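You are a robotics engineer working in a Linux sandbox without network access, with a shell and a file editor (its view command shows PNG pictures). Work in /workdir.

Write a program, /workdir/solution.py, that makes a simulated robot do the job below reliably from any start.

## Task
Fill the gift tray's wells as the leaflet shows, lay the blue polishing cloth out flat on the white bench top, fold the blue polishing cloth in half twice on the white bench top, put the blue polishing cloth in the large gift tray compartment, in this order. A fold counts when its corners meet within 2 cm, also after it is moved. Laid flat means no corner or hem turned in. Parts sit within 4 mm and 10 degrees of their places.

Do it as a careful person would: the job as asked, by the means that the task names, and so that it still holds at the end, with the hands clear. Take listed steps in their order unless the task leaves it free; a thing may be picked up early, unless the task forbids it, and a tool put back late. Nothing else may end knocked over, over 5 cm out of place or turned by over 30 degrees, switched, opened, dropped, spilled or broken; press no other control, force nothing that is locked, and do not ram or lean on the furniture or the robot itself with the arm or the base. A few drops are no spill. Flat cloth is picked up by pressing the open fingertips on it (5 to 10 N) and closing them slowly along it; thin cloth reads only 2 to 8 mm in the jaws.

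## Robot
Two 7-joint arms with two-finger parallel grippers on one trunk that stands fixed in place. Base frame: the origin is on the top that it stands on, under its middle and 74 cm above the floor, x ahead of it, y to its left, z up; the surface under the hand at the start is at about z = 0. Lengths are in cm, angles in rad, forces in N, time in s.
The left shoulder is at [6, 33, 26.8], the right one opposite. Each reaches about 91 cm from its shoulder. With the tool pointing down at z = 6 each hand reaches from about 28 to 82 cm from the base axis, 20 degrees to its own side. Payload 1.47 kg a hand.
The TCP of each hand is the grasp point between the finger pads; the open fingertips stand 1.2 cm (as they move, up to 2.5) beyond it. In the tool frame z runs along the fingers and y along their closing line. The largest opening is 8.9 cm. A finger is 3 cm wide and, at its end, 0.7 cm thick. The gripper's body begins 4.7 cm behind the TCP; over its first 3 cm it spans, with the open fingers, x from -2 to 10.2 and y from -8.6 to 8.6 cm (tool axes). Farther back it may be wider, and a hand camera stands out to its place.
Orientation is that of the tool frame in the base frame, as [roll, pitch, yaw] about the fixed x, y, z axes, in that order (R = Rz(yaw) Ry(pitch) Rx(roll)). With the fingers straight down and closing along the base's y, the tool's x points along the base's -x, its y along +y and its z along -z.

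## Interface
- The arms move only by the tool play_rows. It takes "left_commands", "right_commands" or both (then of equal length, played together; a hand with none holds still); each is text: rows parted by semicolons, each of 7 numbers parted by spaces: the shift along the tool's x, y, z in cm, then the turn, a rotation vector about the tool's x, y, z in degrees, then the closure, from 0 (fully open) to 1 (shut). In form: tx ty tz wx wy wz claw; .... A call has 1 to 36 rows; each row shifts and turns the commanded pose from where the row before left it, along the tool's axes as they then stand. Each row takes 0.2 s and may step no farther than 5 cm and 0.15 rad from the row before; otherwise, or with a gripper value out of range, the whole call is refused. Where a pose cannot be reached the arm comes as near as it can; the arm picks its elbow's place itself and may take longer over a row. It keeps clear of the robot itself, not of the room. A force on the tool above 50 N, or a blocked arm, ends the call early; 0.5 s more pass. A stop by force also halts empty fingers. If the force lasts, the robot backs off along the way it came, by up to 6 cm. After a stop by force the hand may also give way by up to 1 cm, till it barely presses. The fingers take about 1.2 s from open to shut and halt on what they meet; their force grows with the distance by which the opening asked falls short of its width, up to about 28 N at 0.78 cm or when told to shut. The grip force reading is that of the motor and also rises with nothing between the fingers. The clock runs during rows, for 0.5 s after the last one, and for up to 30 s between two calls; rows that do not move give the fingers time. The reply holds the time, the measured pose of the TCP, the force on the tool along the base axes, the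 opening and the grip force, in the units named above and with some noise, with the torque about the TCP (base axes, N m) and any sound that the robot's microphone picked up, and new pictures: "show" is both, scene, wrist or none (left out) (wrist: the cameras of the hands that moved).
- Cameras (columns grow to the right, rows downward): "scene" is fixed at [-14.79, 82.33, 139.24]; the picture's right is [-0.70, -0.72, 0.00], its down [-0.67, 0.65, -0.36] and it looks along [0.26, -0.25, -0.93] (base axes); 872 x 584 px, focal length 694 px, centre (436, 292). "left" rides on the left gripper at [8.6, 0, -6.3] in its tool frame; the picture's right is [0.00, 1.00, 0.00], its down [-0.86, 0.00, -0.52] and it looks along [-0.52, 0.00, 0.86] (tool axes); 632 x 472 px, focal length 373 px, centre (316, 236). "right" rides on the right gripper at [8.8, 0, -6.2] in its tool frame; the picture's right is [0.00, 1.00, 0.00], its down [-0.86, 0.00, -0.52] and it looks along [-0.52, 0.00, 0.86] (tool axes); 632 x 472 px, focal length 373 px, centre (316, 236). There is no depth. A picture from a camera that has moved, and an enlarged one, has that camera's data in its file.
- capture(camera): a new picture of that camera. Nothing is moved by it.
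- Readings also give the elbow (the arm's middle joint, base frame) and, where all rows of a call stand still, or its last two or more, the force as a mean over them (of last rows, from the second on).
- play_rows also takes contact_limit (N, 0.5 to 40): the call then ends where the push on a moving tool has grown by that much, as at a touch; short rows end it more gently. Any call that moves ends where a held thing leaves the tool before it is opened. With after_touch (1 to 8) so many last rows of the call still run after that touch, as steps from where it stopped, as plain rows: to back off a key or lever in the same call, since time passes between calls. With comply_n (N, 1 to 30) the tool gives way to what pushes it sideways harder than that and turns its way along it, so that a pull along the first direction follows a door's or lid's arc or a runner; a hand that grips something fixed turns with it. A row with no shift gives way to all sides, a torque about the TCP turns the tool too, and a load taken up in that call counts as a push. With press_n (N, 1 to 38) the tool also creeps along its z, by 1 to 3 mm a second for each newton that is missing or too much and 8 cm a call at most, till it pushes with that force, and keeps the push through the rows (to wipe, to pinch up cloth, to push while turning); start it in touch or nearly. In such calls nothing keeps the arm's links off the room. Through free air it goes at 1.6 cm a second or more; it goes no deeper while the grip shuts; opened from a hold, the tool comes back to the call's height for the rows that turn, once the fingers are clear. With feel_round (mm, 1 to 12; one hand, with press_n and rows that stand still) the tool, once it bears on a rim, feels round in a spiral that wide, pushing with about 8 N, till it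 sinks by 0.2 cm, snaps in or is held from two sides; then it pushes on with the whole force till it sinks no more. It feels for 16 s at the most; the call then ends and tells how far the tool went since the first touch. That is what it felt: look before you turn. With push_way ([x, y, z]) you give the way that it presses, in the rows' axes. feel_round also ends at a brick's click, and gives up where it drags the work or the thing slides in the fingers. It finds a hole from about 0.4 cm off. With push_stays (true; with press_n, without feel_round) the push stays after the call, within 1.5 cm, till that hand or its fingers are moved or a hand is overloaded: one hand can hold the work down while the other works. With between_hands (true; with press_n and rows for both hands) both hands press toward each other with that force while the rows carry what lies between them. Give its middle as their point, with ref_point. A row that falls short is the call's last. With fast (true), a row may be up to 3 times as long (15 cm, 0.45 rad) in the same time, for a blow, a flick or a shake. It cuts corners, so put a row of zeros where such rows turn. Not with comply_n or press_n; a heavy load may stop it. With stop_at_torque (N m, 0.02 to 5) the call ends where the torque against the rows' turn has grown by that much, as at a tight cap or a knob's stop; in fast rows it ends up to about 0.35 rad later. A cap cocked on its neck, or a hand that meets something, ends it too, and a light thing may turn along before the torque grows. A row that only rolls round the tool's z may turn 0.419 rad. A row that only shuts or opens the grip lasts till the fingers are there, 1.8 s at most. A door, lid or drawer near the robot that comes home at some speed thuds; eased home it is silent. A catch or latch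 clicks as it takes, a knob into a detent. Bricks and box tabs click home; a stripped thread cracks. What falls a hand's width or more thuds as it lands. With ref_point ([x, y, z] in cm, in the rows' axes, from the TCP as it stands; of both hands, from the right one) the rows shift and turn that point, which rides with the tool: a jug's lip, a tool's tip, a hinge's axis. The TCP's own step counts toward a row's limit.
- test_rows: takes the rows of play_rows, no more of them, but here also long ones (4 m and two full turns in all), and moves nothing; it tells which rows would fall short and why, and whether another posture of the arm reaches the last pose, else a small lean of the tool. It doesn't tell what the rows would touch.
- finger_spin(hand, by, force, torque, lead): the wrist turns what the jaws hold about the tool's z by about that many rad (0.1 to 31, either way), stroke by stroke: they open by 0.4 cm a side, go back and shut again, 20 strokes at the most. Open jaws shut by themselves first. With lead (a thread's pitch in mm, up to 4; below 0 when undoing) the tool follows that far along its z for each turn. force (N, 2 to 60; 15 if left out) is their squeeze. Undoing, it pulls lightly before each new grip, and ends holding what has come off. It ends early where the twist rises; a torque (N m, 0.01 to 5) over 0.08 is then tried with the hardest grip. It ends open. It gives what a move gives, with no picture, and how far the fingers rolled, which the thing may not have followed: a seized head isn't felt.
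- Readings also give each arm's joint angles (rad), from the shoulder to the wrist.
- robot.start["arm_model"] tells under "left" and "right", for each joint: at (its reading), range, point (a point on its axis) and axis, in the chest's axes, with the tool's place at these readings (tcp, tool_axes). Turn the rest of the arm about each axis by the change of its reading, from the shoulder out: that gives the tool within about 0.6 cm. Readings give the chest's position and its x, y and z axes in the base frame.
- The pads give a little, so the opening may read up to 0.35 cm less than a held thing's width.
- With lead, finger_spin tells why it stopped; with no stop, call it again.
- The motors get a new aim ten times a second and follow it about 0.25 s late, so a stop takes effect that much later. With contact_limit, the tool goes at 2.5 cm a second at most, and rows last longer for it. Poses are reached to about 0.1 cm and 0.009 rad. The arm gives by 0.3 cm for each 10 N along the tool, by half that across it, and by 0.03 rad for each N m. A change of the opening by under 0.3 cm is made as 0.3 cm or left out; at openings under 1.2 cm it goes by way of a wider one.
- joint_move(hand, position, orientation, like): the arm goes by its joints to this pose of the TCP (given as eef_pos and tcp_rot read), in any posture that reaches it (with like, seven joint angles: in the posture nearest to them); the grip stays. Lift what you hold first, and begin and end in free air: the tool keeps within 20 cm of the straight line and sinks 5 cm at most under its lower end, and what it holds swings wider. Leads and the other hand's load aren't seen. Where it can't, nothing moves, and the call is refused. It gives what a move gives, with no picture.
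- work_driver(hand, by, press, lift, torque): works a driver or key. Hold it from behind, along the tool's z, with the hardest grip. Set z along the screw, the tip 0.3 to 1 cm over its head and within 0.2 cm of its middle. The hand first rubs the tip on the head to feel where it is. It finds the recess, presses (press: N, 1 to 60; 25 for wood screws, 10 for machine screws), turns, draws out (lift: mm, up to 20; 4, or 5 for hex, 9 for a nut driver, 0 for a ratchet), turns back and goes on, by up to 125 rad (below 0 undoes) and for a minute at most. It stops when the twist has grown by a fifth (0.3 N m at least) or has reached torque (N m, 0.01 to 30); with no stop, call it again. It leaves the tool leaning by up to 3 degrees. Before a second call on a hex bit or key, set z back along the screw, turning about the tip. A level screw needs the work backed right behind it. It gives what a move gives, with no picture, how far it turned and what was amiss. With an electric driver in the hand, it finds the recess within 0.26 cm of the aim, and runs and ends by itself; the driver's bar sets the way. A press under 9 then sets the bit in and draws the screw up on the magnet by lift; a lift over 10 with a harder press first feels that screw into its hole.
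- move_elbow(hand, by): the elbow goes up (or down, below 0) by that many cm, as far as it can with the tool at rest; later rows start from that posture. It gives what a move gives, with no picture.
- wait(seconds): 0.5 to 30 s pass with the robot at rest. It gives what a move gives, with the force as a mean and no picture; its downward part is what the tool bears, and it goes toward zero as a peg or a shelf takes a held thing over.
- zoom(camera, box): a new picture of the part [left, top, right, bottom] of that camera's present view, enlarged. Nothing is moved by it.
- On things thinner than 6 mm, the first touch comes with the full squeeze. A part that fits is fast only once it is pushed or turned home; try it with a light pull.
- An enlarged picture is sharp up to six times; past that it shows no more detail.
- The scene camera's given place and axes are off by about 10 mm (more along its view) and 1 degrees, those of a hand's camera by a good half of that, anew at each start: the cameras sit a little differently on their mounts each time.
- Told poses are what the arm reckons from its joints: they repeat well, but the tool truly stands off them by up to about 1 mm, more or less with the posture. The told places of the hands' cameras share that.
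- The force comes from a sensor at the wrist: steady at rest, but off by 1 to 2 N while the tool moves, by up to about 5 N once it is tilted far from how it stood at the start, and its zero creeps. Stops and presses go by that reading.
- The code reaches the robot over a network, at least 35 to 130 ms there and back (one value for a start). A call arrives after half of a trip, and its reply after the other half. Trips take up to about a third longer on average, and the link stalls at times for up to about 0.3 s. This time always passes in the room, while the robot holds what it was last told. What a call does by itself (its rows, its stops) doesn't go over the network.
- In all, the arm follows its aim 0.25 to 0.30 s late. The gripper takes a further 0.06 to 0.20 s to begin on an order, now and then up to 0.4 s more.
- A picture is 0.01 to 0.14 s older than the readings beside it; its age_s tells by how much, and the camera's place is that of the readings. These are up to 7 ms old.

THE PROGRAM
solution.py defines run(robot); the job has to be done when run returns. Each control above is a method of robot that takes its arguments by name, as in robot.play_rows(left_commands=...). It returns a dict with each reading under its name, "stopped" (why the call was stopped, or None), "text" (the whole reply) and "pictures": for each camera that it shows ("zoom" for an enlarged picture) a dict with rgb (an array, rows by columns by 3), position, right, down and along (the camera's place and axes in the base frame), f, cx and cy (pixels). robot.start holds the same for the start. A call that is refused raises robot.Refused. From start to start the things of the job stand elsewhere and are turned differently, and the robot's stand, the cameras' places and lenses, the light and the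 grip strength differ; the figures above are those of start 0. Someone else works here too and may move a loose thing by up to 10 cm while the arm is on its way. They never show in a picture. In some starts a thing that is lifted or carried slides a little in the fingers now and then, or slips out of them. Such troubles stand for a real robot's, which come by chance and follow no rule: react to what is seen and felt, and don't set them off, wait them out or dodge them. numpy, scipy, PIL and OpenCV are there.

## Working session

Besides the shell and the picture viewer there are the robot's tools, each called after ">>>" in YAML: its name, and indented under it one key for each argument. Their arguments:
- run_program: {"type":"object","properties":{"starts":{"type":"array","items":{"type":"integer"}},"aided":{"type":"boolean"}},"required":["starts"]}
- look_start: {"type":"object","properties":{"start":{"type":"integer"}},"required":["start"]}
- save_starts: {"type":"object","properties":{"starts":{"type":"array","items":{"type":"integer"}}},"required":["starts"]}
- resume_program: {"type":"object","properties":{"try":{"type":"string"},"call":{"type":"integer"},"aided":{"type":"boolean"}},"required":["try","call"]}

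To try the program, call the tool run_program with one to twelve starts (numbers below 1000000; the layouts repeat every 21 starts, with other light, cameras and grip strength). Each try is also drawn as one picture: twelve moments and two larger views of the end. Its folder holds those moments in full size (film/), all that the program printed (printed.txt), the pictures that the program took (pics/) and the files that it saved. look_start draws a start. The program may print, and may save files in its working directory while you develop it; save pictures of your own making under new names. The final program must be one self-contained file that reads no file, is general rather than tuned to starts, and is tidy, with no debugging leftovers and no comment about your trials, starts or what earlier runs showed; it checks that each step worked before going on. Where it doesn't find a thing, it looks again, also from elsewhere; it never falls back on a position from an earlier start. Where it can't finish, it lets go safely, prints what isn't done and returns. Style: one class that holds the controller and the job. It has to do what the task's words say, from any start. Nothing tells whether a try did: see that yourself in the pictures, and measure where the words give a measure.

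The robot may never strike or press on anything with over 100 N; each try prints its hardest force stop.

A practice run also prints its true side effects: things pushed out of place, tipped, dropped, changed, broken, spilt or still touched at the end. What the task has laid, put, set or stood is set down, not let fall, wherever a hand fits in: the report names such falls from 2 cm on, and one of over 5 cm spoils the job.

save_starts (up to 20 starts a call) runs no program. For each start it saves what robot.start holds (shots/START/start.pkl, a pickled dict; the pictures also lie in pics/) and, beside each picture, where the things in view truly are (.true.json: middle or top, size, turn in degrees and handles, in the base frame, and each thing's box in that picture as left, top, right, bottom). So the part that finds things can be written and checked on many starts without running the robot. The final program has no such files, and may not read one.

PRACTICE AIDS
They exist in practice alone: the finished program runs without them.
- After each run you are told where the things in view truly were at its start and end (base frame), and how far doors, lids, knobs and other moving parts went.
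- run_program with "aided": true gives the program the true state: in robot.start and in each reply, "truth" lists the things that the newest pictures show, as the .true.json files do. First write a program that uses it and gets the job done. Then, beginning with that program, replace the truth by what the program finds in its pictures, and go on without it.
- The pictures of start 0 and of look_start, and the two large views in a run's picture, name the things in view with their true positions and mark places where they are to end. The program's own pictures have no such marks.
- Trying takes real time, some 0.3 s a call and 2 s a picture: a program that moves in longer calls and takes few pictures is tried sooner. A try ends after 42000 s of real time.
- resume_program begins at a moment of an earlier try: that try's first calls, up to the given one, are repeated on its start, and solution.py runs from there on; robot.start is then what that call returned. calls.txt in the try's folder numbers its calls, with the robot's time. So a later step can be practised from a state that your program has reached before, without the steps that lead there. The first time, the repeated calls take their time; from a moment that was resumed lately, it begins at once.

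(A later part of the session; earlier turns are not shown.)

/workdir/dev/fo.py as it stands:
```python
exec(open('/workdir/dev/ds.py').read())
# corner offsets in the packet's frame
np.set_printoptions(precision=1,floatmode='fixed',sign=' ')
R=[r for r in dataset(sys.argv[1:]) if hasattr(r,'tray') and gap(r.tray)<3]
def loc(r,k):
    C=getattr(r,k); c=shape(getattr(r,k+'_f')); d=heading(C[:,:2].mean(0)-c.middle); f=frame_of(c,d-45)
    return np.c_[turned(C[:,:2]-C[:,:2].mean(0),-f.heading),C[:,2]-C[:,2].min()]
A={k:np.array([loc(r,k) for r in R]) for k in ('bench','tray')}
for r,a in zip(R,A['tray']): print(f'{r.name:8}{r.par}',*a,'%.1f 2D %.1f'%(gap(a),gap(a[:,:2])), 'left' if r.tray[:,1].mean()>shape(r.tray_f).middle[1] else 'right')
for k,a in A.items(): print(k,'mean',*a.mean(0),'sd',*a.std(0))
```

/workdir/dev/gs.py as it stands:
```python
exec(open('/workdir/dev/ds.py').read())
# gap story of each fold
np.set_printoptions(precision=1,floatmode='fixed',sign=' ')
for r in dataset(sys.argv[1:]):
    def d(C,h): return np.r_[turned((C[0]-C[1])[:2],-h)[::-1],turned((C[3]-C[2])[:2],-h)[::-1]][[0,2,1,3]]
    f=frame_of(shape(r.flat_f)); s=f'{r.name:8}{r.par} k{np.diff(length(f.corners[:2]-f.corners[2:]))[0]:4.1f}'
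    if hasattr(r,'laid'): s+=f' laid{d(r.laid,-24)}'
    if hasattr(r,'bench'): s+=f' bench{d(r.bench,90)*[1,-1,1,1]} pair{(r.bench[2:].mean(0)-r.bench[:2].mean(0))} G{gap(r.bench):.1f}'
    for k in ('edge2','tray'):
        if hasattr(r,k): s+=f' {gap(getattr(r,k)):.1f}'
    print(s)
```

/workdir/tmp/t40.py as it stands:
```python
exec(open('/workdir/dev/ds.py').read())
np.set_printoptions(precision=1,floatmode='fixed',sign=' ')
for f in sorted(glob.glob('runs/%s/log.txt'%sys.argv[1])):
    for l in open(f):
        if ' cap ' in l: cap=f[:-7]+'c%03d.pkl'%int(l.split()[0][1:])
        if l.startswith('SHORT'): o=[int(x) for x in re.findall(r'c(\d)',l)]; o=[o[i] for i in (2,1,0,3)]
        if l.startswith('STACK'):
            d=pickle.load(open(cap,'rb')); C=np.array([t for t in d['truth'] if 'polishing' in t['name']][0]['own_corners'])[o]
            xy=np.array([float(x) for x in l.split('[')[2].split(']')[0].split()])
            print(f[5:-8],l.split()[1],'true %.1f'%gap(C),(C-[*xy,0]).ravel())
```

>>> run_program:
  starts: [124,125,126,127,128,129,130,131,132,133,134,135]
  aided: true

```text
start 124: the program ran to its end; ended at 2365 s after 1068 calls; force stops 0; side effects: none; picture: runs/147_start124/film.png
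truly, at the start (base frame, cm): gift tray middle [13.9, 77.6, 1.1], turned -82.0 degrees; napkin ring middle [33.3, 50.1, 1.4], turned -52.0 degrees; thimble middle [39.2, 33.8, 1.4], turned -88.0 degrees; napkin ring middle [39.6, 66.6, 1.4], turned -102.0 degrees; pill pot middle [33.7, 42.8, 1.6], turned -66.0 degrees; polish phial middle [32.5, 59.2, 2.6], turned -78.0 degrees; brooch mount middle [19.9, 95.6, 1.3], turned -92.0 degrees; blue polishing cloth middle [19.5, 44.7, 1.6], its own corners [[13.7, 49.4, 0.1], [9.6, 43.4, 1.0], [29.2, 41.0, 0.1], [22.7, 53.4, 0.1]], 26% lying open; white bench top top [29.6, 19.2, 0.0], turned -90.0 degrees; large gift tray compartment top [7.7, 76.7, 0.4], turned -82.0 degrees; yellow t-shirt middle [19.9, -7.1, 3.2], its own corners (two of the hem, then the upper outer ends) [[12.0, -7.5, 0.1], [19.2, -6.7, 0.1], [24.8, -16.9, 0.1], [14.4, 0.6, 0.1]], the middle of its top edge [28.3, -9.3, 0.5], 20% lying open
truly, at the end (base frame, cm): gift tray middle [14.0, 77.6, 1.1], turned -82.0 degrees; napkin ring middle [19.6, 84.9, 1.9], turned -66.0 degrees; thimble middle [20.5, 78.6, 1.9], turned -88.0 degrees; napkin ring middle [21.4, 72.3, 1.9], turned -117.0 degrees; pill pot middle [25.6, 85.7, 2.1], turned -126.0 degrees; polish phial middle [26.6, 79.4, 3.1], turned -77.0 degrees; brooch mount middle [27.4, 73.2, 1.8], turned -82.0 degrees; blue polishing cloth middle [8.6, 76.3, 1.0], its own corners [[0.3, 81.8, 1.2], [1.3, 81.7, 0.6], [1.0, 82.0, 0.8], [0.6, 81.8, 0.7]], 26% lying open; white bench top top [29.6, 19.2, 0.0], turned -90.0 degrees; large gift tray compartment top [7.8, 76.7, 0.4], turned -82.0 degrees; yellow t-shirt middle [19.9, -7.1, 3.2], its own corners (two of the hem, then the upper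 outer ends) [[12.0, -7.5, 0.1], [19.2, -6.7, 0.1], [24.8, -16.9, 0.1], [14.4, 0.6, 0.1]], the middle of its top edge [28.3, -9.3, 0.5], 20% lying open; leaflet middle [53.1, 68.0, 13.3], turned -90.0 degrees
DONE

start 125: the program ran to its end; ended at 1016 s after 521 calls; force stops 0; side effects: none; picture: runs/147_start125/film.png
truly, at the start (base frame, cm): gift tray middle [17.0, 71.0, 1.1], turned -91.0 degrees; napkin ring middle [44.6, 38.6, 1.4], turned -110.0 degrees; thimble middle [30.4, 31.5, 1.4], turned -62.0 degrees; napkin ring middle [38.3, 68.0, 1.4], turned -80.0 degrees; pill pot middle [34.0, 41.2, 1.6], turned -107.0 degrees; polish phial middle [31.7, 53.7, 2.6], turned -107.0 degrees; brooch mount middle [21.5, 89.5, 1.3], turned -82.0 degrees; blue polishing cloth middle [19.5, 44.7, 1.6], its own corners [[13.7, 49.4, 0.1], [9.6, 43.4, 1.0], [29.2, 41.0, 0.1], [22.7, 53.4, 0.1]], 26% lying open; white bench top top [29.6, 19.2, 0.0], turned -90.0 degrees; large gift tray compartment top [10.8, 71.0, 0.4], turned -91.0 degrees; yellow t-shirt middle [19.9, -7.1, 3.2], its own corners (two of the hem, then the upper outer ends) [[12.0, -7.5, 0.1], [19.2, -6.7, 0.1], [24.8, -16.9, 0.1], [14.4, 0.6, 0.1]], the middle of its top edge [28.3, -9.3, 0.5], 20% lying open
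truly, at the end (base frame, cm): gift tray middle [17.0, 70.9, 1.1], turned -91.0 degrees; napkin ring middle [23.6, 64.5, 1.9], turned -108.0 degrees; thimble middle [23.5, 70.8, 1.9], turned -72.0 degrees; napkin ring middle [23.7, 77.2, 1.9], turned 162.0 degrees; pill pot middle [29.9, 77.2, 2.1], turned -42.0 degrees; polish phial middle [29.8, 70.8, 3.1], turned -108.0 degrees; brooch mount middle [29.6, 64.3, 1.8], turned -91.0 degrees; blue polishing cloth middle [12.1, 71.0, 1.2], its own corners [[3.7, 76.1, 1.1], [4.5, 77.2, 1.6], [4.0, 76.7, 1.1], [6.2, 78.2, 0.9]], 25% lying open; white bench top top [29.6, 19.2, 0.0], turned -90.0 degrees; large gift tray compartment top [10.8, 71.0, 0.4], turned -91.0 degrees; yellow t-shirt middle [19.9, -7.1, 3.2], its own corners (two of the hem, then the upper outer ends) [[12.0, -7.5, 0.1], [19.2, -6.7, 0.1], [24.8, -16.9, 0.1], [14.4, 0.6, 0.1]], the middle of its top edge [28.3, -9.3, 0.5], 20% lying open; leaflet middle [52.1, 75.0, 13.3], turned -89.0 degrees
DONE

start 126: the program ran to its end; ended at 1063 s after 544 calls; force stops 0; side effects: none; picture: runs/147_start126/film.png
truly, at the start (base frame, cm): gift tray middle [23.1, 80.3, 1.1], turned -88.0 degrees; napkin ring middle [45.9, 43.6, 1.4], turned -110.0 degrees; thimble middle [36.8, 26.2, 1.4], turned -66.0 degrees; napkin ring middle [30.1, 62.7, 1.4], turned -126.0 degrees; pill pot middle [29.4, 32.3, 1.6], turned -116.0 degrees; polish phial middle [34.5, 46.4, 2.6], turned -54.0 degrees; brooch mount middle [10.3, 95.4, 1.3], turned -62.0 degrees; blue polishing cloth middle [19.5, 44.7, 1.6], its own corners [[13.7, 49.4, 0.1], [9.6, 43.4, 1.0], [29.2, 41.0, 0.1], [22.7, 53.4, 0.1]], 26% lying open; white bench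 top top [29.6, 19.2, 0.0], turned -90.0 degrees; large gift tray compartment top [16.8, 80.1, 0.4], turned -88.0 degrees; yellow t-shirt middle [19.9, -7.1, 3.2], its own corners (two of the hem, then the upper outer ends) [[12.0, -7.5, 0.1], [19.2, -6.7, 0.1], [24.8, -16.9, 0.1], [14.4, 0.6, 0.1]], the middle of its top edge [28.3, -9.3, 0.5], 20% lying open
truly, at the end (base frame, cm): gift tray middle [23.1, 80.4, 1.1], turned -88.0 degrees; napkin ring middle [30.0, 74.3, 1.9], turned -110.0 degrees; thimble middle [29.7, 80.5, 1.9], turned -66.0 degrees; napkin ring middle [29.5, 87.0, 1.9], turned -142.0 degrees; pill pot middle [35.6, 87.2, 2.1], turned -116.0 degrees; polish phial middle [35.9, 80.8, 3.1], turned -54.0 degrees; brooch mount middle [35.9, 74.3, 1.8], turned -88.0 degrees; blue polishing cloth middle [17.1, 80.6, 0.8], its own corners [[10.5, 73.5, 0.8], [10.6, 73.6, 0.6], [11.1, 73.5, 1.4], [10.7, 73.5, 1.5]], 26% lying open; white bench top top [29.6, 19.2, 0.0], turned -90.0 degrees; large gift tray compartment top [16.9, 80.2, 0.4], turned -88.0 degrees; yellow t-shirt middle [19.9, -7.1, 3.2], its own corners (two of the hem, then the upper outer ends) [[12.0, -7.5, 0.1], [19.2, -6.7, 0.1], [24.8, -16.9, 0.1], [14.4, 0.6, 0.1]], the middle of its top edge [28.3, -9.3, 0.5], 20% lying open; leaflet middle [52.0, 72.0, 13.3], turned -88.0 degrees
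DONE

start 127: the program ran to its end; ended at 773 s after 407 calls; force stops 0; side effects: none; picture: runs/147_start127/film.png
truly, at the start (base frame, cm): gift tray middle [14.2, 76.0, 1.1], turned -89.0 degrees; napkin ring middle [31.1, 48.4, 1.4], turned -72.0 degrees; thimble middle [28.2, 27.5, 1.4], turned -91.0 degrees; napkin ring middle [28.0, 58.0, 1.4], turned -84.0 degrees; pill pot middle [35.2, 41.5, 1.6], turned -100.0 degrees; polish phial middle [37.7, 49.7, 2.6], turned -80.0 degrees; brooch mount middle [18.0, 93.5, 1.3], turned -98.0 degrees; blue polishing cloth middle [19.5, 44.7, 1.6], its own corners [[13.7, 49.4, 0.1], [9.6, 43.4, 1.0], [29.2, 41.0, 0.1], [22.7, 53.4, 0.1]], 26% lying open; white bench top top [29.6, 19.2, 0.0], turned -90.0 degrees; large gift tray compartment top [8.0, 75.9, 0.4], turned -89.0 degrees; yellow t-shirt middle [19.9, -7.1, 3.2], its own corners (two of the hem, then the upper outer ends) [[12.0, -7.5, 0.1], [19.2, -6.7, 0.1], [24.8, -16.9, 0.1], [14.4, 0.6, 0.1]], the middle of its top edge [28.3, -9.3, 0.5], 20% lying open
truly, at the end (base frame, cm): gift tray middle [14.2, 76.0, 1.1], turned -89.0 degrees; napkin ring middle [20.8, 82.4, 1.9], turned -72.0 degrees; thimble middle [20.8, 76.1, 1.9], turned -16.0 degrees; napkin ring middle [20.9, 69.6, 1.9], turned -99.0 degrees; pill pot middle [26.8, 82.5, 2.1], turned 169.0 degrees; polish phial middle [26.9, 76.2, 3.1], turned -80.0 degrees; brooch mount middle [27.0, 69.8, 1.8], turned -89.0 degrees; blue polishing cloth middle [8.7, 75.5, 0.8], its own corners [[1.7, 81.6, 0.7], [1.7, 81.9, 0.6], [1.5, 82.3, 1.7], [1.8, 82.0, 1.5]], 26% lying open; large gift tray compartment top [8.0, 75.9, 0.4], turned -89.0 degrees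; yellow t-shirt middle [19.9, -7.1, 3.2], its own corners (two of the hem, then the upper outer ends) [[12.0, -7.5, 0.1], [19.2, -6.7, 0.1], [24.8, -16.9, 0.1], [14.4, 0.6, 0.1]], the middle of its top edge [28.3, -9.3, 0.5], 20% lying open; leaflet middle [52.3, 75.8, 13.3], turned -93.0 degrees
DONE

start 128: the program ran to its end; ended at 853 s after 456 calls; force stops 0; side effects: none; picture: runs/147_start128/film.png
truly, at the start (base frame, cm): gift tray middle [16.7, 78.7, 1.1], turned -90.0 degrees; napkin ring middle [36.6, 51.2, 1.4], turned -115.0 degrees; thimble middle [41.9, 33.0, 1.4], turned -81.0 degrees; napkin ring middle [31.8, 61.0, 1.4], turned -109.0 degrees; pill pot middle [33.7, 41.7, 1.6], turned -77.0 degrees; polish phial middle [24.8, 63.9, 2.6], turned -66.0 degrees; brooch mount middle [17.0, 93.6, 1.3], turned -89.0 degrees; blue polishing cloth middle [19.5, 44.7, 1.6], its own corners [[13.7, 49.4, 0.1], [9.6, 43.4, 1.0], [29.2, 41.0, 0.1], [22.7, 53.4, 0.1]], 26% lying open; white bench top top [29.6, 19.2, 0.0], turned -90.0 degrees; large gift tray compartment top [10.5, 78.7, 0.4], turned -90.0 degrees; yellow t-shirt middle [19.9, -7.1, 3.2], its own corners (two of the hem, then the upper outer ends) [[12.0, -7.5, 0.1], [19.2, -6.7, 0.1], [24.8, -16.9, 0.1], [14.4, 0.6, 0.1]], the middle of its top edge [28.3, -9.3, 0.5], 20% lying open
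truly, at the end (base frame, cm): gift tray middle [16.7, 78.7, 1.1], turned -90.0 degrees; napkin ring middle [23.3, 72.3, 1.9], turned -146.0 degrees; thimble middle [23.3, 78.6, 1.9], turned -96.0 degrees; napkin ring middle [23.3, 85.1, 1.9], turned -123.0 degrees; pill pot middle [29.4, 85.1, 2.1], turned -138.0 degrees; polish phial middle [29.4, 78.6, 3.1], turned -67.0 degrees; brooch mount middle [29.4, 72.3, 1.8], turned -90.0 degrees; blue polishing cloth middle [11.0, 79.4, 1.2], its own corners [[4.4, 72.8, 0.6], [4.6, 72.4, 0.6], [3.7, 72.4, 1.2], [5.1, 72.3, 1.8]], 25% lying open; white bench top top [29.6, 19.2, 0.0], turned -90.0 degrees; large gift tray compartment top [10.5, 78.7, 0.4], turned -90.0 degrees; yellow t-shirt middle [19.9, -7.1, 3.2], its own corners (two of the hem, then the upper outer ends) [[12.0, -7.5, 0.1], [19.2, -6.7, 0.1], [24.8, -16.9, 0.1], [14.4, 0.6, 0.1]], the middle of its top edge [28.3, -9.3, 0.5], 20% lying open; leaflet middle [51.7, 72.5, 13.3], turned -93.0 degrees
DONE

start 129: the program ran to its end; ended at 2632 s after 1154 calls; force stops 0; side effects: none; picture: runs/147_start129/film.png
truly, at the start (base frame, cm): gift tray middle [24.7, 80.4, 1.1], turned -92.0 degrees; napkin ring middle [38.4, 51.7, 1.4], turned -97.0 degrees; thimble middle [38.3, 28.3, 1.4], turned -91.0 degrees; napkin ring middle [34.8, 64.1, 1.4], turned -72.0 degrees; pill pot middle [27.7, 32.4, 1.6], turned -110.0 degrees; polish phial middle [28.1, 52.6, 2.6], turned -91.0 degrees; brooch mount middle [4.1, 95.1, 1.3], turned -110.0 degrees; blue polishing cloth middle [19.5, 44.7, 1.6], its own corners [[13.7, 49.4, 0.1], [9.6, 43.4, 1.0], [29.2, 41.0, 0.1], [22.7, 53.4, 0.1]], 26% lying open; white bench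 top top [29.6, 19.2, 0.0], turned -90.0 degrees; large gift tray compartment top [18.5, 80.6, 0.4], turned -92.0 degrees; yellow t-shirt middle [19.9, -7.1, 3.2], its own corners (two of the hem, then the upper outer ends) [[12.0, -7.5, 0.1], [19.2, -6.7, 0.1], [24.8, -16.9, 0.1], [14.4, 0.6, 0.1]], the middle of its top edge [28.3, -9.3, 0.5], 20% lying open
truly, at the end (base frame, cm): gift tray middle [24.8, 80.4, 1.1], turned -92.0 degrees; napkin ring middle [31.6, 86.6, 1.9], turned -82.0 degrees; thimble middle [31.3, 80.1, 1.9], turned -106.0 degrees; napkin ring middle [31.1, 73.7, 1.9], turned -86.0 degrees; pill pot middle [37.7, 86.3, 2.1], turned -110.0 degrees; polish phial middle [37.5, 80.0, 3.1], turned -75.0 degrees; brooch mount middle [37.3, 73.6, 1.8], turned -92.0 degrees; blue polishing cloth middle [18.6, 81.3, 0.8], its own corners [[11.7, 74.3, 1.1], [12.1, 74.0, 1.0], [12.0, 74.3, 0.6], [12.4, 74.5, 2.0]], 26% lying open; large gift tray compartment top [18.5, 80.6, 0.4], turned -92.0 degrees; yellow t-shirt middle [19.9, -7.1, 3.2], its own corners (two of the hem, then the upper outer ends) [[12.0, -7.5, 0.1], [19.2, -6.7, 0.1], [24.8, -16.9, 0.1], [14.4, 0.6, 0.1]], the middle of its top edge [28.3, -9.3, 0.5], 20% lying open; leaflet middle [53.0, 70.0, 13.3], turned -90.0 degrees
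DONE

start 130: the program ran to its end; ended at 2279 s after 1007 calls; force stops 0; side effects: none; picture: runs/147_start130/film.png
truly, at the start (base frame, cm): gift tray middle [17.0, 79.8, 1.1], turned -86.0 degrees; napkin ring middle [31.5, 54.1, 1.4], turned -62.0 degrees; thimble middle [26.7, 22.9, 1.4], turned -83.0 degrees; napkin ring middle [27.5, 64.3, 1.4], turned -63.0 degrees; pill pot middle [44.6, 34.2, 1.6], turned -109.0 degrees; polish phial middle [37.8, 55.9, 2.6], turned -105.0 degrees; brooch mount middle [9.8, 95.5, 1.3], turned -82.0 degrees; blue polishing cloth middle [19.5, 44.7, 1.6], its own corners [[13.7, 49.4, 0.1], [9.6, 43.4, 1.0], [29.2, 41.0, 0.1], [22.7, 53.4, 0.1]], 26% lying open; white bench top top [29.6, 19.2, 0.0], turned -90.0 degrees; large gift tray compartment top [10.7, 79.3, 0.4], turned -86.0 degrees; yellow t-shirt middle [19.9, -7.1, 3.2], its own corners (two of the hem, then the upper outer ends) [[12.0, -7.5, 0.1], [19.2, -6.7, 0.1], [24.8, -16.9, 0.1], [14.4, 0.6, 0.1]], the middle of its top edge [28.3, -9.3, 0.5], 20% lying open
truly, at the end (base frame, cm): gift tray middle [17.0, 79.8, 1.1], turned -86.0 degrees; napkin ring middle [23.1, 86.6, 1.9], turned -77.0 degrees; thimble middle [23.5, 80.3, 1.9], turned -38.0 degrees; napkin ring middle [24.0, 74.0, 1.9], turned 2.0 degrees; pill pot middle [29.1, 87.1, 2.1], turned -154.0 degrees; polish phial middle [29.6, 80.7, 3.1], turned -105.0 degrees; brooch mount middle [30.1, 74.3, 1.8], turned -86.0 degrees; blue polishing cloth middle [10.8, 78.8, 0.9], its own corners [[3.8, 85.0, 2.4], [3.9, 85.4, 1.7], [3.5, 85.1, 1.3], [4.7, 83.7, 0.5]], 27% lying open; white bench top top [29.6, 19.2, 0.0], turned -90.0 degrees; large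 gift tray compartment top [10.7, 79.3, 0.4], turned -86.0 degrees; yellow t-shirt middle [19.9, -7.1, 3.2], its own corners (two of the hem, then the upper outer ends) [[12.0, -7.5, 0.1], [19.2, -6.7, 0.1], [24.8, -16.9, 0.1], [14.4, 0.6, 0.1]], the middle of its top edge [28.3, -9.3, 0.5], 20% lying open; leaflet middle [52.6, 62.3, 13.3], turned -88.0 degrees
DONE

start 131: the program ran to its end; ended at 826 s after 412 calls; force stops 0; side effects: none; picture: runs/147_start131/film.png
truly, at the start (base frame, cm): gift tray middle [13.6, 73.7, 1.1], turned -96.0 degrees; napkin ring middle [33.0, 42.6, 1.4], turned -74.0 degrees; thimble middle [39.7, 36.6, 1.4], turned -113.0 degrees; napkin ring middle [36.8, 64.6, 1.4], turned -93.0 degrees; pill pot middle [42.6, 31.7, 1.6], turned -91.0 degrees; brooch mount middle [20.8, 93.0, 1.3], turned -80.0 degrees; blue polishing cloth middle [19.5, 44.7, 1.6], its own corners [[13.7, 49.4, 0.1], [9.6, 43.4, 1.0], [29.2, 41.0, 0.1], [22.7, 53.4, 0.1]], 26% lying open; white bench top top [29.6, 19.2, 0.0], turned -90.0 degrees; large gift tray compartment top [7.4, 74.4, 0.4], turned -96.0 degrees; yellow t-shirt middle [19.9, -7.1, 3.2], its own corners (two of the hem, then the upper outer ends) [[12.0, -7.5, 0.1], [19.2, -6.7, 0.1], [24.8, -16.9, 0.1], [14.4, 0.6, 0.1]], the middle of its top edge [28.3, -9.3, 0.5], 20% lying open
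truly, at the end (base frame, cm): gift tray middle [13.6, 73.7, 1.1], turned -96.0 degrees; napkin ring middle [20.9, 79.3, 1.9], turned -74.0 degrees; thimble middle [20.2, 73.0, 1.9], turned -127.0 degrees; napkin ring middle [19.5, 66.7, 1.9], turned -123.0 degrees; pill pot middle [27.0, 78.7, 2.1], turned 134.0 degrees; polish phial middle [26.3, 72.3, 3.1], turned -119.0 degrees; brooch mount middle [25.5, 66.0, 1.8], turned -96.0 degrees; blue polishing cloth middle [7.9, 73.7, 1.1], its own corners [[2.2, 81.2, 0.6], [2.6, 81.4, 1.3], [2.0, 81.9, 1.3], [1.7, 81.4, 0.7]], 26% lying open; white bench top top [29.6, 19.2, 0.0], turned -90.0 degrees; large gift tray compartment top [7.4, 74.4, 0.4], turned -96.0 degrees; yellow t-shirt middle [19.9, -7.1, 3.2], its own corners (two of the hem, then the upper outer ends) [[12.0, -7.5, 0.1], [19.2, -6.7, 0.1], [24.8, -16.9, 0.1], [14.4, 0.6, 0.1]], the middle of its top edge [28.3, -9.3, 0.5], 20% lying open; leaflet middle [50.5, 73.5, 13.3], turned -90.0 degrees
DONE

start 132: the program ran to its end; ended at 1220 s after 553 calls; force stops 0; side effects: none; picture: runs/147_start132/film.png
truly, at the start (base frame, cm): gift tray middle [14.4, 67.2, 1.1], turned -78.0 degrees; napkin ring middle [37.0, 52.8, 1.4], turned -93.0 degrees; thimble middle [31.0, 26.9, 1.4], turned -69.0 degrees; napkin ring middle [36.8, 63.3, 1.4], turned -87.0 degrees; pill pot middle [43.8, 41.3, 1.6], turned -58.0 degrees; polish phial middle [31.4, 50.9, 2.6], turned -102.0 degrees; brooch mount middle [2.7, 91.4, 1.3], turned -72.0 degrees; blue polishing cloth middle [19.5, 44.7, 1.6], its own corners [[13.7, 49.4, 0.1], [9.6, 43.4, 1.0], [29.2, 41.0, 0.1], [22.7, 53.4, 0.1]], 26% lying open; white bench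 top top [29.6, 19.2, 0.0], turned -90.0 degrees; large gift tray compartment top [8.3, 65.9, 0.4], turned -78.0 degrees; yellow t-shirt middle [19.9, -7.1, 3.2], its own corners (two of the hem, then the upper outer ends) [[12.0, -7.5, 0.1], [19.2, -6.7, 0.1], [24.8, -16.9, 0.1], [14.4, 0.6, 0.1]], the middle of its top edge [28.3, -9.3, 0.5], 20% lying open
truly, at the end (base frame, cm): gift tray middle [14.5, 67.2, 1.1], turned -78.0 degrees; napkin ring middle [19.7, 74.9, 1.9], turned -107.0 degrees; thimble middle [20.9, 68.6, 1.9], turned -69.0 degrees; napkin ring middle [22.3, 62.4, 1.9], turned -87.0 degrees; pill pot middle [25.6, 76.1, 2.1], turned -119.0 degrees; polish phial middle [27.0, 69.9, 3.1], turned -103.0 degrees; brooch mount middle [28.2, 63.6, 1.8], turned -78.0 degrees; blue polishing cloth middle [8.8, 65.9, 0.8], its own corners [[0.2, 71.1, 1.1], [0.8, 71.2, 1.1], [1.1, 70.9, 1.7], [0.7, 71.0, 0.9]], 27% lying open; large gift tray compartment top [8.4, 65.9, 0.4], turned -78.0 degrees; yellow t-shirt middle [19.9, -7.1, 3.2], its own corners (two of the hem, then the upper outer ends) [[12.0, -7.5, 0.1], [19.2, -6.7, 0.1], [24.8, -16.9, 0.1], [14.4, 0.6, 0.1]], the middle of its top edge [28.3, -9.3, 0.5], 20% lying open; leaflet middle [51.3, 68.9, 13.3], turned -90.0 degrees
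DONE

start 133: the program ran to its end; ended at 2073 s after 932 calls; force stops 0; side effects: none; picture: runs/147_start133/film.png
truly, at the start (base frame, cm): gift tray middle [20.7, 79.8, 1.1], turned -89.0 degrees; napkin ring middle [35.0, 50.8, 1.4], turned -63.0 degrees; thimble middle [33.5, 27.1, 1.4], turned -67.0 degrees; napkin ring middle [31.0, 58.5, 1.4], turned -74.0 degrees; pill pot middle [44.1, 35.2, 1.6], turned -70.0 degrees; polish phial middle [38.5, 60.0, 2.6], turned -85.0 degrees; brooch mount middle [5.2, 96.3, 1.3], turned -58.0 degrees; blue polishing cloth middle [19.5, 44.7, 1.6], its own corners [[13.6, 49.4, 0.1], [9.6, 43.4, 1.0], [29.2, 41.0, 0.1], [22.7, 53.4, 0.1]], 26% lying open; white bench top top [29.6, 19.2, 0.0], turned -90.0 degrees; large gift tray compartment top [14.4, 79.7, 0.4], turned -89.0 degrees; yellow t-shirt middle [19.9, -7.1, 3.2], its own corners (two of the hem, then the upper outer ends) [[12.0, -7.5, 0.1], [19.2, -6.7, 0.1], [24.8, -16.9, 0.1], [14.4, 0.6, 0.1]], the middle of its top edge [28.3, -9.3, 0.5], 20% lying open
truly, at the end (base frame, cm): gift tray middle [20.7, 79.8, 1.1], turned -89.0 degrees; napkin ring middle [27.1, 86.3, 1.9], turned -78.0 degrees; thimble middle [27.2, 79.9, 1.9], turned -53.0 degrees; napkin ring middle [27.4, 73.5, 1.9], turned -88.0 degrees; pill pot middle [33.2, 86.5, 2.1], turned -161.0 degrees; polish phial middle [33.4, 80.1, 3.1], turned -85.0 degrees; brooch mount middle [33.5, 73.7, 1.8], turned -89.0 degrees; blue polishing cloth middle [14.8, 81.0, 1.0], its own corners [[7.5, 74.0, 0.6], [8.1, 74.0, 0.6], [7.3, 75.6, 0.7], [8.7, 73.9, 1.0]], 27% lying open; large gift tray compartment top [14.4, 79.6, 0.4], turned -89.0 degrees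; yellow t-shirt middle [19.9, -7.1, 3.2], its own corners (two of the hem, then the upper outer ends) [[12.0, -7.5, 0.1], [19.2, -6.7, 0.1], [24.8, -16.9, 0.1], [14.4, 0.6, 0.1]], the middle of its top edge [28.3, -9.3, 0.5], 20% lying open; leaflet middle [52.7, 68.7, 13.3], turned -90.0 degrees
DONE

start 134: the program ran to its end; ended at 130 s after 87 calls; force stops 0; side effects: none; picture: runs/147_start134/film.png
truly, at the start (base frame, cm): gift tray middle [14.2, 80.5, 1.1], turned -94.0 degrees; napkin ring middle [25.6, 55.0, 1.4], turned -91.0 degrees; thimble middle [38.7, 29.5, 1.4], turned -56.0 degrees; napkin ring middle [37.0, 64.6, 1.4], turned -52.0 degrees; pill pot middle [31.5, 32.2, 1.6], turned -99.0 degrees; brooch mount middle [14.2, 96.0, 1.3], turned -99.0 degrees; blue polishing cloth middle [19.5, 44.7, 1.6], its own corners [[13.6, 49.4, 0.1], [9.6, 43.4, 1.0], [29.2, 41.0, 0.1], [22.7, 53.4, 0.1]], 26% lying open; white bench top top [29.6, 19.2, 0.0], turned -90.0 degrees; large gift tray compartment top [7.9, 80.9, 0.4], turned -94.0 degrees; yellow t-shirt middle [19.9, -7.1, 3.2], its own corners (two of the hem, then the upper outer ends) [[12.0, -7.5, 0.1], [19.2, -6.7, 0.1], [24.8, -16.9, 0.1], [14.4, 0.6, 0.1]], the middle of its top edge [28.3, -9.3, 0.5], 20% lying open
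truly, at the end (base frame, cm): gift tray middle [14.2, 80.5, 1.1], turned -94.0 degrees; napkin ring middle [25.6, 55.0, 1.4], turned -91.0 degrees; thimble middle [38.7, 29.5, 1.4], turned -56.0 degrees; pill pot middle [26.4, 37.7, 1.7], turned -72.0 degrees; blue polishing cloth middle [19.3, 44.6, 1.5], its own corners [[13.6, 49.4, 0.1], [9.6, 43.3, 1.0], [28.6, 40.6, 0.1], [22.7, 53.4, 0.1]], 26% lying open; white bench top top [29.6, 19.2, 0.0], turned -90.0 degrees; large gift tray compartment top [7.9, 80.9, 0.4], turned -94.0 degrees; yellow t-shirt middle [19.9, -7.1, 3.2], its own corners (two of the hem, then the upper outer ends) [[12.0, -7.5, 0.1], [19.2, -6.7, 0.1], [24.8, -16.9, 0.1], [14.4, 0.6, 0.1]], the middle of its top edge [28.3, -9.3, 0.5], 20% lying open; leaflet middle [51.9, 72.7, 13.3], turned -87.0 degrees
FAIL RuntimeError('no room for the left hand')

start 135: the program ran to its end; ended at 1766 s after 828 calls; force stops 0; side effects: none; picture: runs/147_start135/film.png
truly, at the start (base frame, cm): gift tray middle [15.0, 74.0, 1.1], turned -75.0 degrees; napkin ring middle [31.2, 50.0, 1.4], turned -95.0 degrees; thimble middle [34.2, 33.5, 1.4], turned -115.0 degrees; napkin ring middle [37.9, 64.7, 1.4], turned -90.0 degrees; pill pot middle [38.3, 43.2, 1.6], turned -102.0 degrees; polish phial middle [49.6, 45.0, 2.6], turned -76.0 degrees; brooch mount middle [24.7, 98.0, 1.3], turned -74.0 degrees; blue polishing cloth middle [19.5, 44.7, 1.6], its own corners [[13.7, 49.4, 0.1], [9.6, 43.4, 1.0], [29.2, 41.0, 0.1], [22.7, 53.4, 0.1]], 26% lying open; white bench top top [29.6, 19.2, 0.0], turned -90.0 degrees; large gift tray compartment top [9.0, 72.4, 0.4], turned -75.0 degrees; yellow t-shirt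 middle [19.9, -7.1, 3.2], its own corners (two of the hem, then the upper outer ends) [[12.0, -7.5, 0.1], [19.2, -6.7, 0.1], [24.8, -16.9, 0.1], [14.4, 0.6, 0.1]], the middle of its top edge [28.3, -9.3, 0.5], 20% lying open
truly, at the end (base frame, cm): gift tray middle [15.0, 73.9, 1.1], turned -75.0 degrees; napkin ring middle [23.0, 69.4, 1.9], turned -96.0 degrees; thimble middle [21.4, 75.5, 1.9], turned -114.0 degrees; napkin ring middle [19.7, 81.7, 1.9], turned -105.0 degrees; pill pot middle [25.7, 83.4, 2.1], turned 168.0 degrees; polish phial middle [27.3, 77.1, 3.1], turned -63.0 degrees; brooch mount middle [29.0, 71.0, 1.8], turned -75.0 degrees; blue polishing cloth middle [9.5, 72.3, 0.8], its own corners [[0.8, 76.5, 1.1], [1.0, 76.7, 1.1], [0.9, 76.6, 1.3], [1.1, 76.7, 1.2]], 26% lying open; white bench top top [29.6, 19.2, 0.0], turned -90.0 degrees; large gift tray compartment top [9.0, 72.3, 0.4], turned -75.0 degrees; yellow t-shirt middle [19.9, -7.1, 3.2], its own corners (two of the hem, then the upper outer ends) [[12.0, -7.5, 0.1], [19.2, -6.7, 0.1], [24.8, -16.9, 0.1], [14.4, 0.6, 0.1]], the middle of its top edge [28.3, -9.3, 0.5], 20% lying open; leaflet middle [52.3, 70.0, 13.3], turned -88.0 degrees
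DONE
```

```bash
cd /workdir; python3 dev/gs.py '147_*'; python3 dev/rs.py '147_*'; python3 tmp/t40.py '147_*' | cut -c10-; python3 dev/fo.py '147_*'
```

```text
147_124 hshs k 0.8 laid[ 0.7  1.5  3.1 -1.2]
147_124 shsh k 0.9 laid[ 1.0  2.0 -0.8 -0.1] bench[ 0.6  0.4 -0.4 -0.6] pair[ 0.8  0.2  0.0] G1.3 1.9 1.2
147_125 hshs k 3.1 laid[ 1.8  1.4  2.7 -1.0] bench[ 2.3  0.9  2.2 -0.5] pair[ 0.5  0.7  0.4] G3.2 3.3 3.3
147_126 shsh k 0.5 laid[ 0.8  0.6  0.5 -0.6] bench[ 0.5 -0.2 -0.4 -0.2] pair[ 0.2 -0.3  0.7] G0.9 1.5 0.9
147_127 shsh k 0.5 laid[ 0.0  1.2 -0.2 -0.1] bench[-0.1  0.3 -0.2  0.2] pair[ 0.9  0.1  0.8] G1.4 1.9 1.2
147_128 hshs k 2.8 laid[ 0.0  0.0 -0.2 -0.2] bench[ 0.1 -0.8 -0.6  0.2] pair[ 0.6 -0.1  0.8] G1.2 1.8 1.5
147_129 hshs k 0.3 laid[ 0.0  0.8  0.1 -0.0] bench[-0.1 -0.1 -0.5 -0.1] pair[ 0.1 -0.1  0.7] G1.2 1.9 1.5
147_130 shsh k 0.2 laid[ 1.5  0.8 -1.1 -0.6] bench[ 1.4  0.3 -1.3 -0.7] pair[ 1.7  0.2  0.8] G2.9 3.1 2.5
147_131 hshs k 2.4 laid[ 0.4  0.7 -0.4 -1.1] bench[ 0.3 -0.1 -0.7 -0.7] pair[ 0.9 -0.5  0.7] G1.6 1.2 1.1
147_132 shsh k 0.8 laid[ 0.1  1.0 -1.5 -1.0] bench[ 0.1 -0.0 -0.8 -0.3] pair[ 0.2 -0.5  0.5] G1.4 1.4 1.1
147_133 hshs k 3.6 laid[-2.2  1.0 -1.9 -0.2] bench[-0.2 -0.4 -2.6  0.2] pair[-1.1  2.0  0.4] G3.7 4.1 9.1
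147_133 hshs k 2.1 laid[-0.9 -0.2 -0.9 -0.4] bench[-0.7 -0.6 -1.5 -0.5] pair[ 0.1  0.5  0.1] G1.7 1.9 2.2
147_135 shsh k 0.0 laid[-0.5  0.4 -1.0 -0.1] bench[-0.4  0.2 -0.4 -0.1] pair[ 0.4 -0.2  0.1] G0.9 0.5 0.4
124 | O 98% FL.6/.0 fr.3/.0 | L 96% fl.5/.8 FR.7/.9 u 1.7/1.5 | L 97% FL.4/.0 fr.5/1.0 nl.3/.0 NR1.9/.4 s !NR | L 97% fl.2/.7 FR1.0/1.4 u .3/.4 NL.6/1.0 nr-.1/.5 | FOLD !the_cloth's_corners_do | O 46% | O 51% | L 33% | O !NR 31% | O 51% | L 37% | O 72% | L 83% hF !NR !NR 96% fl.1/.3 FR.4/.9 NL1.2/.9 u 1.2/.3 nr.0/.3 | L 97% FL1.3/1.1 u .4/.7 fr.3/.0 nl.0/.0 NR.8/.3 | FOLD TRAY
125 | O 93% hF 97% FL1.1/.3 s 1.1/.4 fr.5/.0 | L 99% fl.3/.4 FR.6/1.0 NL1.1/.3 s .6/.5 nr.3/.3 | FOLD TRAY
126 | O 95% FL.3/.4 fr.3/.5 | L 96% fl.4/.5 FR.3/.0 | L miss 96% fl.4/.4 FR.3/.0 | L 98% FL.3/.6 fr.5/1.2 nl.3/.0 NR.3/.4 | FOLD TRAY
127 | O 94% hF 96% FL.5/.0 fr.5/.0 nl.0/.0 NR.4/.2 | FOLD TRAY
128 | O 96% FL1.0/.2 s 1.0/.0 fr.1/.0 | L 99% fl.2/.0 FR.2/.5 NL1.1/.4 s .6/.5 nr.5/.8 | FOLD TRAY
129 | O 84% hR 85% FL.3/.2 !NR !NR hF !NR !NR !NR 86% hR 89% FL.4/.2 !NR !NR hF !NR !NR !NR !NR 90% FL.4/.1 !NR | O 83% hF !NR 83% hL 83% hR 94% fl.3/.0 FR1.1/.9 u 1.4/1.1 | L 74% | L 87% hF 94% !NR fl.4/.0 !NR | L 50% | O 88% hF 97% hL 97% fl.4/.2 FR1.4/.0 s 1.6/.0 | L 90% hF 89% FL.2/.0 fr.2/.0 | L 89% hF !NR !NR !NR 89% fl.3/.2 FR.1/.3 | L 93% hF !NR 92% FL.3/.1 fr.3/.0 | L 90% hF 97% fl1.1/1.4 u .7/.6 FR.7/1.0 u .5/.8 NL.2/.6 nr.2/.2 | FOLD TRAY
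130 | O 75% | L 79% !NR hF 77% fl2.5/.5 s 2.0/.5 s 1.3/.0 s 1.5/1.0 u 2.4/1.3 FR.2/.7 | L 82% hL 80% hR !the_right_hand_fell_sh 80% FL.6/.6 fr.2/.0 !NR !NR !NR hL 79% FL.6/.7 fr.2/.1 | O 49% | L 34% | O !the_left_hand_fell_sho 40% | O !NR 51% | O 91% !NR !NR FL.5/.0 fr.7/1.3 u .5/.7 | L 96% fl-.4/.0 FR1.2/.5 s .9/.7 s .9/.6 | L 95% FL.2/.1 fr.3/.0 nl-.3/.7 NR1.0/.2 s !NR | FOLD TRAY
131 | O 78% | L 98% fl.3/.5 FR.4/.6 NL.2/.0 nr.3/.0 | FOLD TRAY
132 | O 51% | O 52% | O 89% hF 91% hF 90% hL 91% hR 92% hR 92% FL.3/.7 fr.1/.0 nl-.1/.0 NR.3/.0 | FOLD TRAY
133 | O 96% FL1.2/.2 s 1.1/.3 fr.3/.5 | L 96% fl.6/.0 FR.5/.0 NL.9/.7 s .5/.5 nr.2/.0 | FOLD TRAY !the_cloth_isn't_folded !NR | O 51% | O 53% | O 56% | O 82% hF 84% FL.5/.7 fr.1/.1 | L 97% fl.2/.6 FR1.1/1.4 u .4/.4 NL.5/.0 nr.2/.3 | FOLD TRAY
134 
135 | O 76% | L 93% fl.5/.3 FR.5/.8 | L 81% hF !NR !NR !NR 94% hF 98% FL1.8/.6 s 1.7/.7 fr.4/.8 | L 96% fl.3/.5 FR.6/.7 | L 97% FL1.3/.9 u 2.2/1.6 fr-.3/.4 | L 97% fl.4/.7 FR.6/.6 | L 99% FL1.6/1.3 s !NR fr.5/1.3 | L 97% fl.3/.7 FR.6/.4 | L 99% FL.8/1.4 u .3/.8 fr.5/1.3 u 1.2/.8 nl.1/.0 NR.6/.0 | FOLD TRAY
124 3.44 true 3.5 [-0.3  0.6  0.4  1.0 -2.6  0.3  0.4 -0.2  0.1  1.1 -1.7  1.6]
124 1.15 true 1.3 [-0.4 -0.6  0.1  0.2 -0.2  0.2  0.5  0.1  0.1  0.9 -0.5  0.2]
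125 1.35 true 3.2 [-0.9 -0.2  0.1  1.4 -2.4  0.3  0.2 -0.4  0.1  1.2 -0.9  1.0]
126 0.91 true 0.9 [ 0.0  0.0  0.1  0.5  0.4  0.2  0.6  0.0  0.8  0.4 -0.2  0.8]
127 0.36 true 1.4 [-0.0 -0.4  0.1 -0.1 -0.2  0.2  0.7 -0.3  0.9  1.0 -0.1  1.1]
128 1.15 true 1.2 [ 0.1 -0.6  0.1  0.2 -0.0  0.1  1.1 -0.5  0.7  0.3 -0.3  1.1]
129 1.05 true 1.2 [ 0.2 -0.4  0.1  0.1  0.1  0.2  0.3 -0.2  0.4  0.2 -0.3  1.3]
130 0.96 true 2.9 [-1.4 -1.4  0.1 -0.0 -0.1  0.1  0.8 -0.2  0.4  1.1 -0.9  1.5]
131 1.59 true 1.6 [-0.3 -0.7  0.1  0.0  0.0  0.1  0.8 -0.5  0.6  0.7 -1.2  0.9]
132 1.45 true 1.4 [ 0.3 -0.5  0.4  0.4  0.3  0.5  0.6 -0.5  0.5  0.6 -0.8  1.3]
133 1.48 true 3.7 [ 1.0 -3.3  0.1  0.8 -0.7  0.1  0.0 -0.1  0.3 -0.4  0.1  0.7]
133 0.85 true 1.7 [ 0.6 -1.6  0.1 -0.1 -0.1  0.3  0.7 -0.1  0.1  0.1 -0.6  0.6]
135 1.06 true 0.9 [ 0.4 -0.1  0.4  0.0  0.3  0.3  0.5 -0.1  0.4  0.7 -0.2  0.5]
147_124 shsh [-0.2 -0.5  0.0] [ 0.1 -0.2  0.2] [ 0.0  0.2  0.1] [ 0.1  0.5  0.6] 1.2 2D 1.0 left
147_126 shsh [ 0.1 -0.1  0.0] [ 0.2  0.0  0.2] [ 0.0  0.0  0.9] [-0.4  0.0  0.8] 0.9 2D 0.6 right
147_127 shsh [-0.1 -0.0  0.0] [-0.4 -0.0  0.1] [ 0.0 -0.1  0.9] [ 0.4  0.2  1.1] 1.2 2D 0.7 left
147_128 hshs [ 0.0 -0.3  0.0] [-0.1  0.1  0.0] [ 0.8 -0.0  0.6] [-0.6  0.3  1.2] 1.5 2D 1.4 right
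147_129 hshs [ 0.0 -0.0  0.0] [-0.0  0.3  0.4] [ 0.3 -0.0  0.5] [-0.4 -0.2  1.4] 1.5 2D 0.7 right
147_130 shsh [-1.1 -0.7  0.0] [ 0.3  0.5  0.8] [ 0.6  0.0  1.2] [ 0.2  0.2  1.9] 2.5 2D 1.9 left
147_131 hshs [-0.3 -0.1  0.0] [-0.1  0.4  0.1] [ 0.4  0.2  0.7] [-0.0 -0.5  0.7] 1.1 2D 0.9 left
147_132 shsh [-0.0  0.0  0.0] [ 0.1  0.5  0.2] [ 0.1 -0.1  0.2] [-0.2 -0.4  0.8] 1.1 2D 0.9 left
147_133 hshs [ 0.6 -1.2  0.1] [-0.2  0.4  0.0] [ 0.4  0.4  0.0] [-0.8  0.5  0.4] 2.2 2D 2.2 right
147_135 shsh [ 0.1 -0.1  0.0] [-0.1  0.2  0.0] [ 0.0 -0.2  0.1] [-0.0  0.1  0.2] 0.4 2D 0.4 left
bench mean [-0.4 -0.3  0.0] [-0.2  0.4  0.1] [ 0.3  0.1  0.3] [ 0.3 -0.2  0.8] sd [ 0.5  0.3  0.0] [ 0.2  0.2  0.1] [ 0.2  0.2  0.3] [ 0.4  0.2  0.4]
tray mean [-0.1 -0.3  0.0] [-0.0  0.2  0.2] [ 0.3  0.0  0.5] [-0.2  0.1  0.9] sd [ 0.4  0.4  0.0] [ 0.2  0.2  0.2] [ 0.3  0.2  0.4] [ 0.3  0.3  0.5]
```

```bash
cd /workdir && cl() { sed 's/\[[0-9]*s t=[0-9]*\]//; s/M=\[[^]]*\]//; s/  */ /g' | cut -c1-170; }; grep -B16 "^FAIL" runs/147_start134/log.txt | cl
```

```text
#71 go_home>travel>move l [ 32. 58.16 24.05 -134.79 0.1 0.06] z=24.05 F=[0.5 0.2 0.4] w=3.04,g=0.0 q3,7=0.0,0.0
#72 approach>travel>move l [ 30.94 30.22 8.24 -105.17 0.09 -0.02] z=8.24 F=[-0.2 0.4 -0.5] w=5.43,g=0.1 q3,7=0.7,1.0
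#74 cap left work>fill_wells>pick_up>approach>look
#75 fill_wells>pick_up>move l [ 31.5 32.03 8.23 -104.89 -0.03 0.01] z=8.23 F=[-0.4 0.4 0. ] w=5.43,g=0.1 q3,7=0.6,1.0
#76 work>fill_wells>pick_up l [ 31.53 32.21 3.63 -104.89 -0.03 0.01] z=3.63 F=[0.1 0. 0.1] w=5.43,g=0.0 q3,7=0.7,1.0
#77 fill_wells>pick_up>move l [ 31.52 32.21 3.64 -104.89 -0.03 0.01] z=3.64 F=[ 0.1 0.4 -0.1] w=5.43,g=0.0 q3,7=0.7,1.0
#78 fill_wells>pick_up>grip l [ 31.51 32.21 3.65 -105.4 0.02 -0.01] z=3.65 F=[-0.2 0.5 0.9] w=3.96,g=25.8 q3,7=0.7,1.0
#80 cap left work>fill_wells>pick_up>look
#81 work>fill_wells>pick_up l [ 31.43 32.07 8.26 -104.89 0.03 -0.01] z=8.26 F=[ 0. 0.3 -0.4] w=3.96,g=26.3 q3,7=0.6,1.0
#82 fill_wells>deliver>seat>carry l [ 30.3 43.16 10.42 -131.59 0.18 0.15] z=10.42 F=[0.3 0. 0.1] w=3.08,g=0.1 q3,7=0.3,0.3
 !! stopped in row 5 (left hand): the held thing left the tool; the commanded pose is now the measured one
#83 fill_wells>deliver>let_go>grip l [ 30.3 43.15 10.41 -131.47 0.23 -0.05] z=10.41 F=[-0.1 -0.2 -0.2] w=4.49,g=0.0 q3,7=0.3,0.3
#84 deliver>let_go>move l [ 30.31 43.15 10.41 -131.47 0.23 -0.05] z=10.41 F=[-0.6 -0.4 0. ] w=4.49,g=0.1 q3,7=0.3,0.3
#86 cap left work>fill_wells>look
#87 go_home>travel>move l [ 32.04 58.09 24.05 -134.91 -0.02 0.27] z=24.05 F=[ 0.2 -0.1 0.2] w=4.49,g=0.1 q3,7=0.1,-0.0
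 !! RAISE no room for the left hand fill_wells>pick_up>approach>way_onto>best_way
FAIL Traceback (most recent call last):
```

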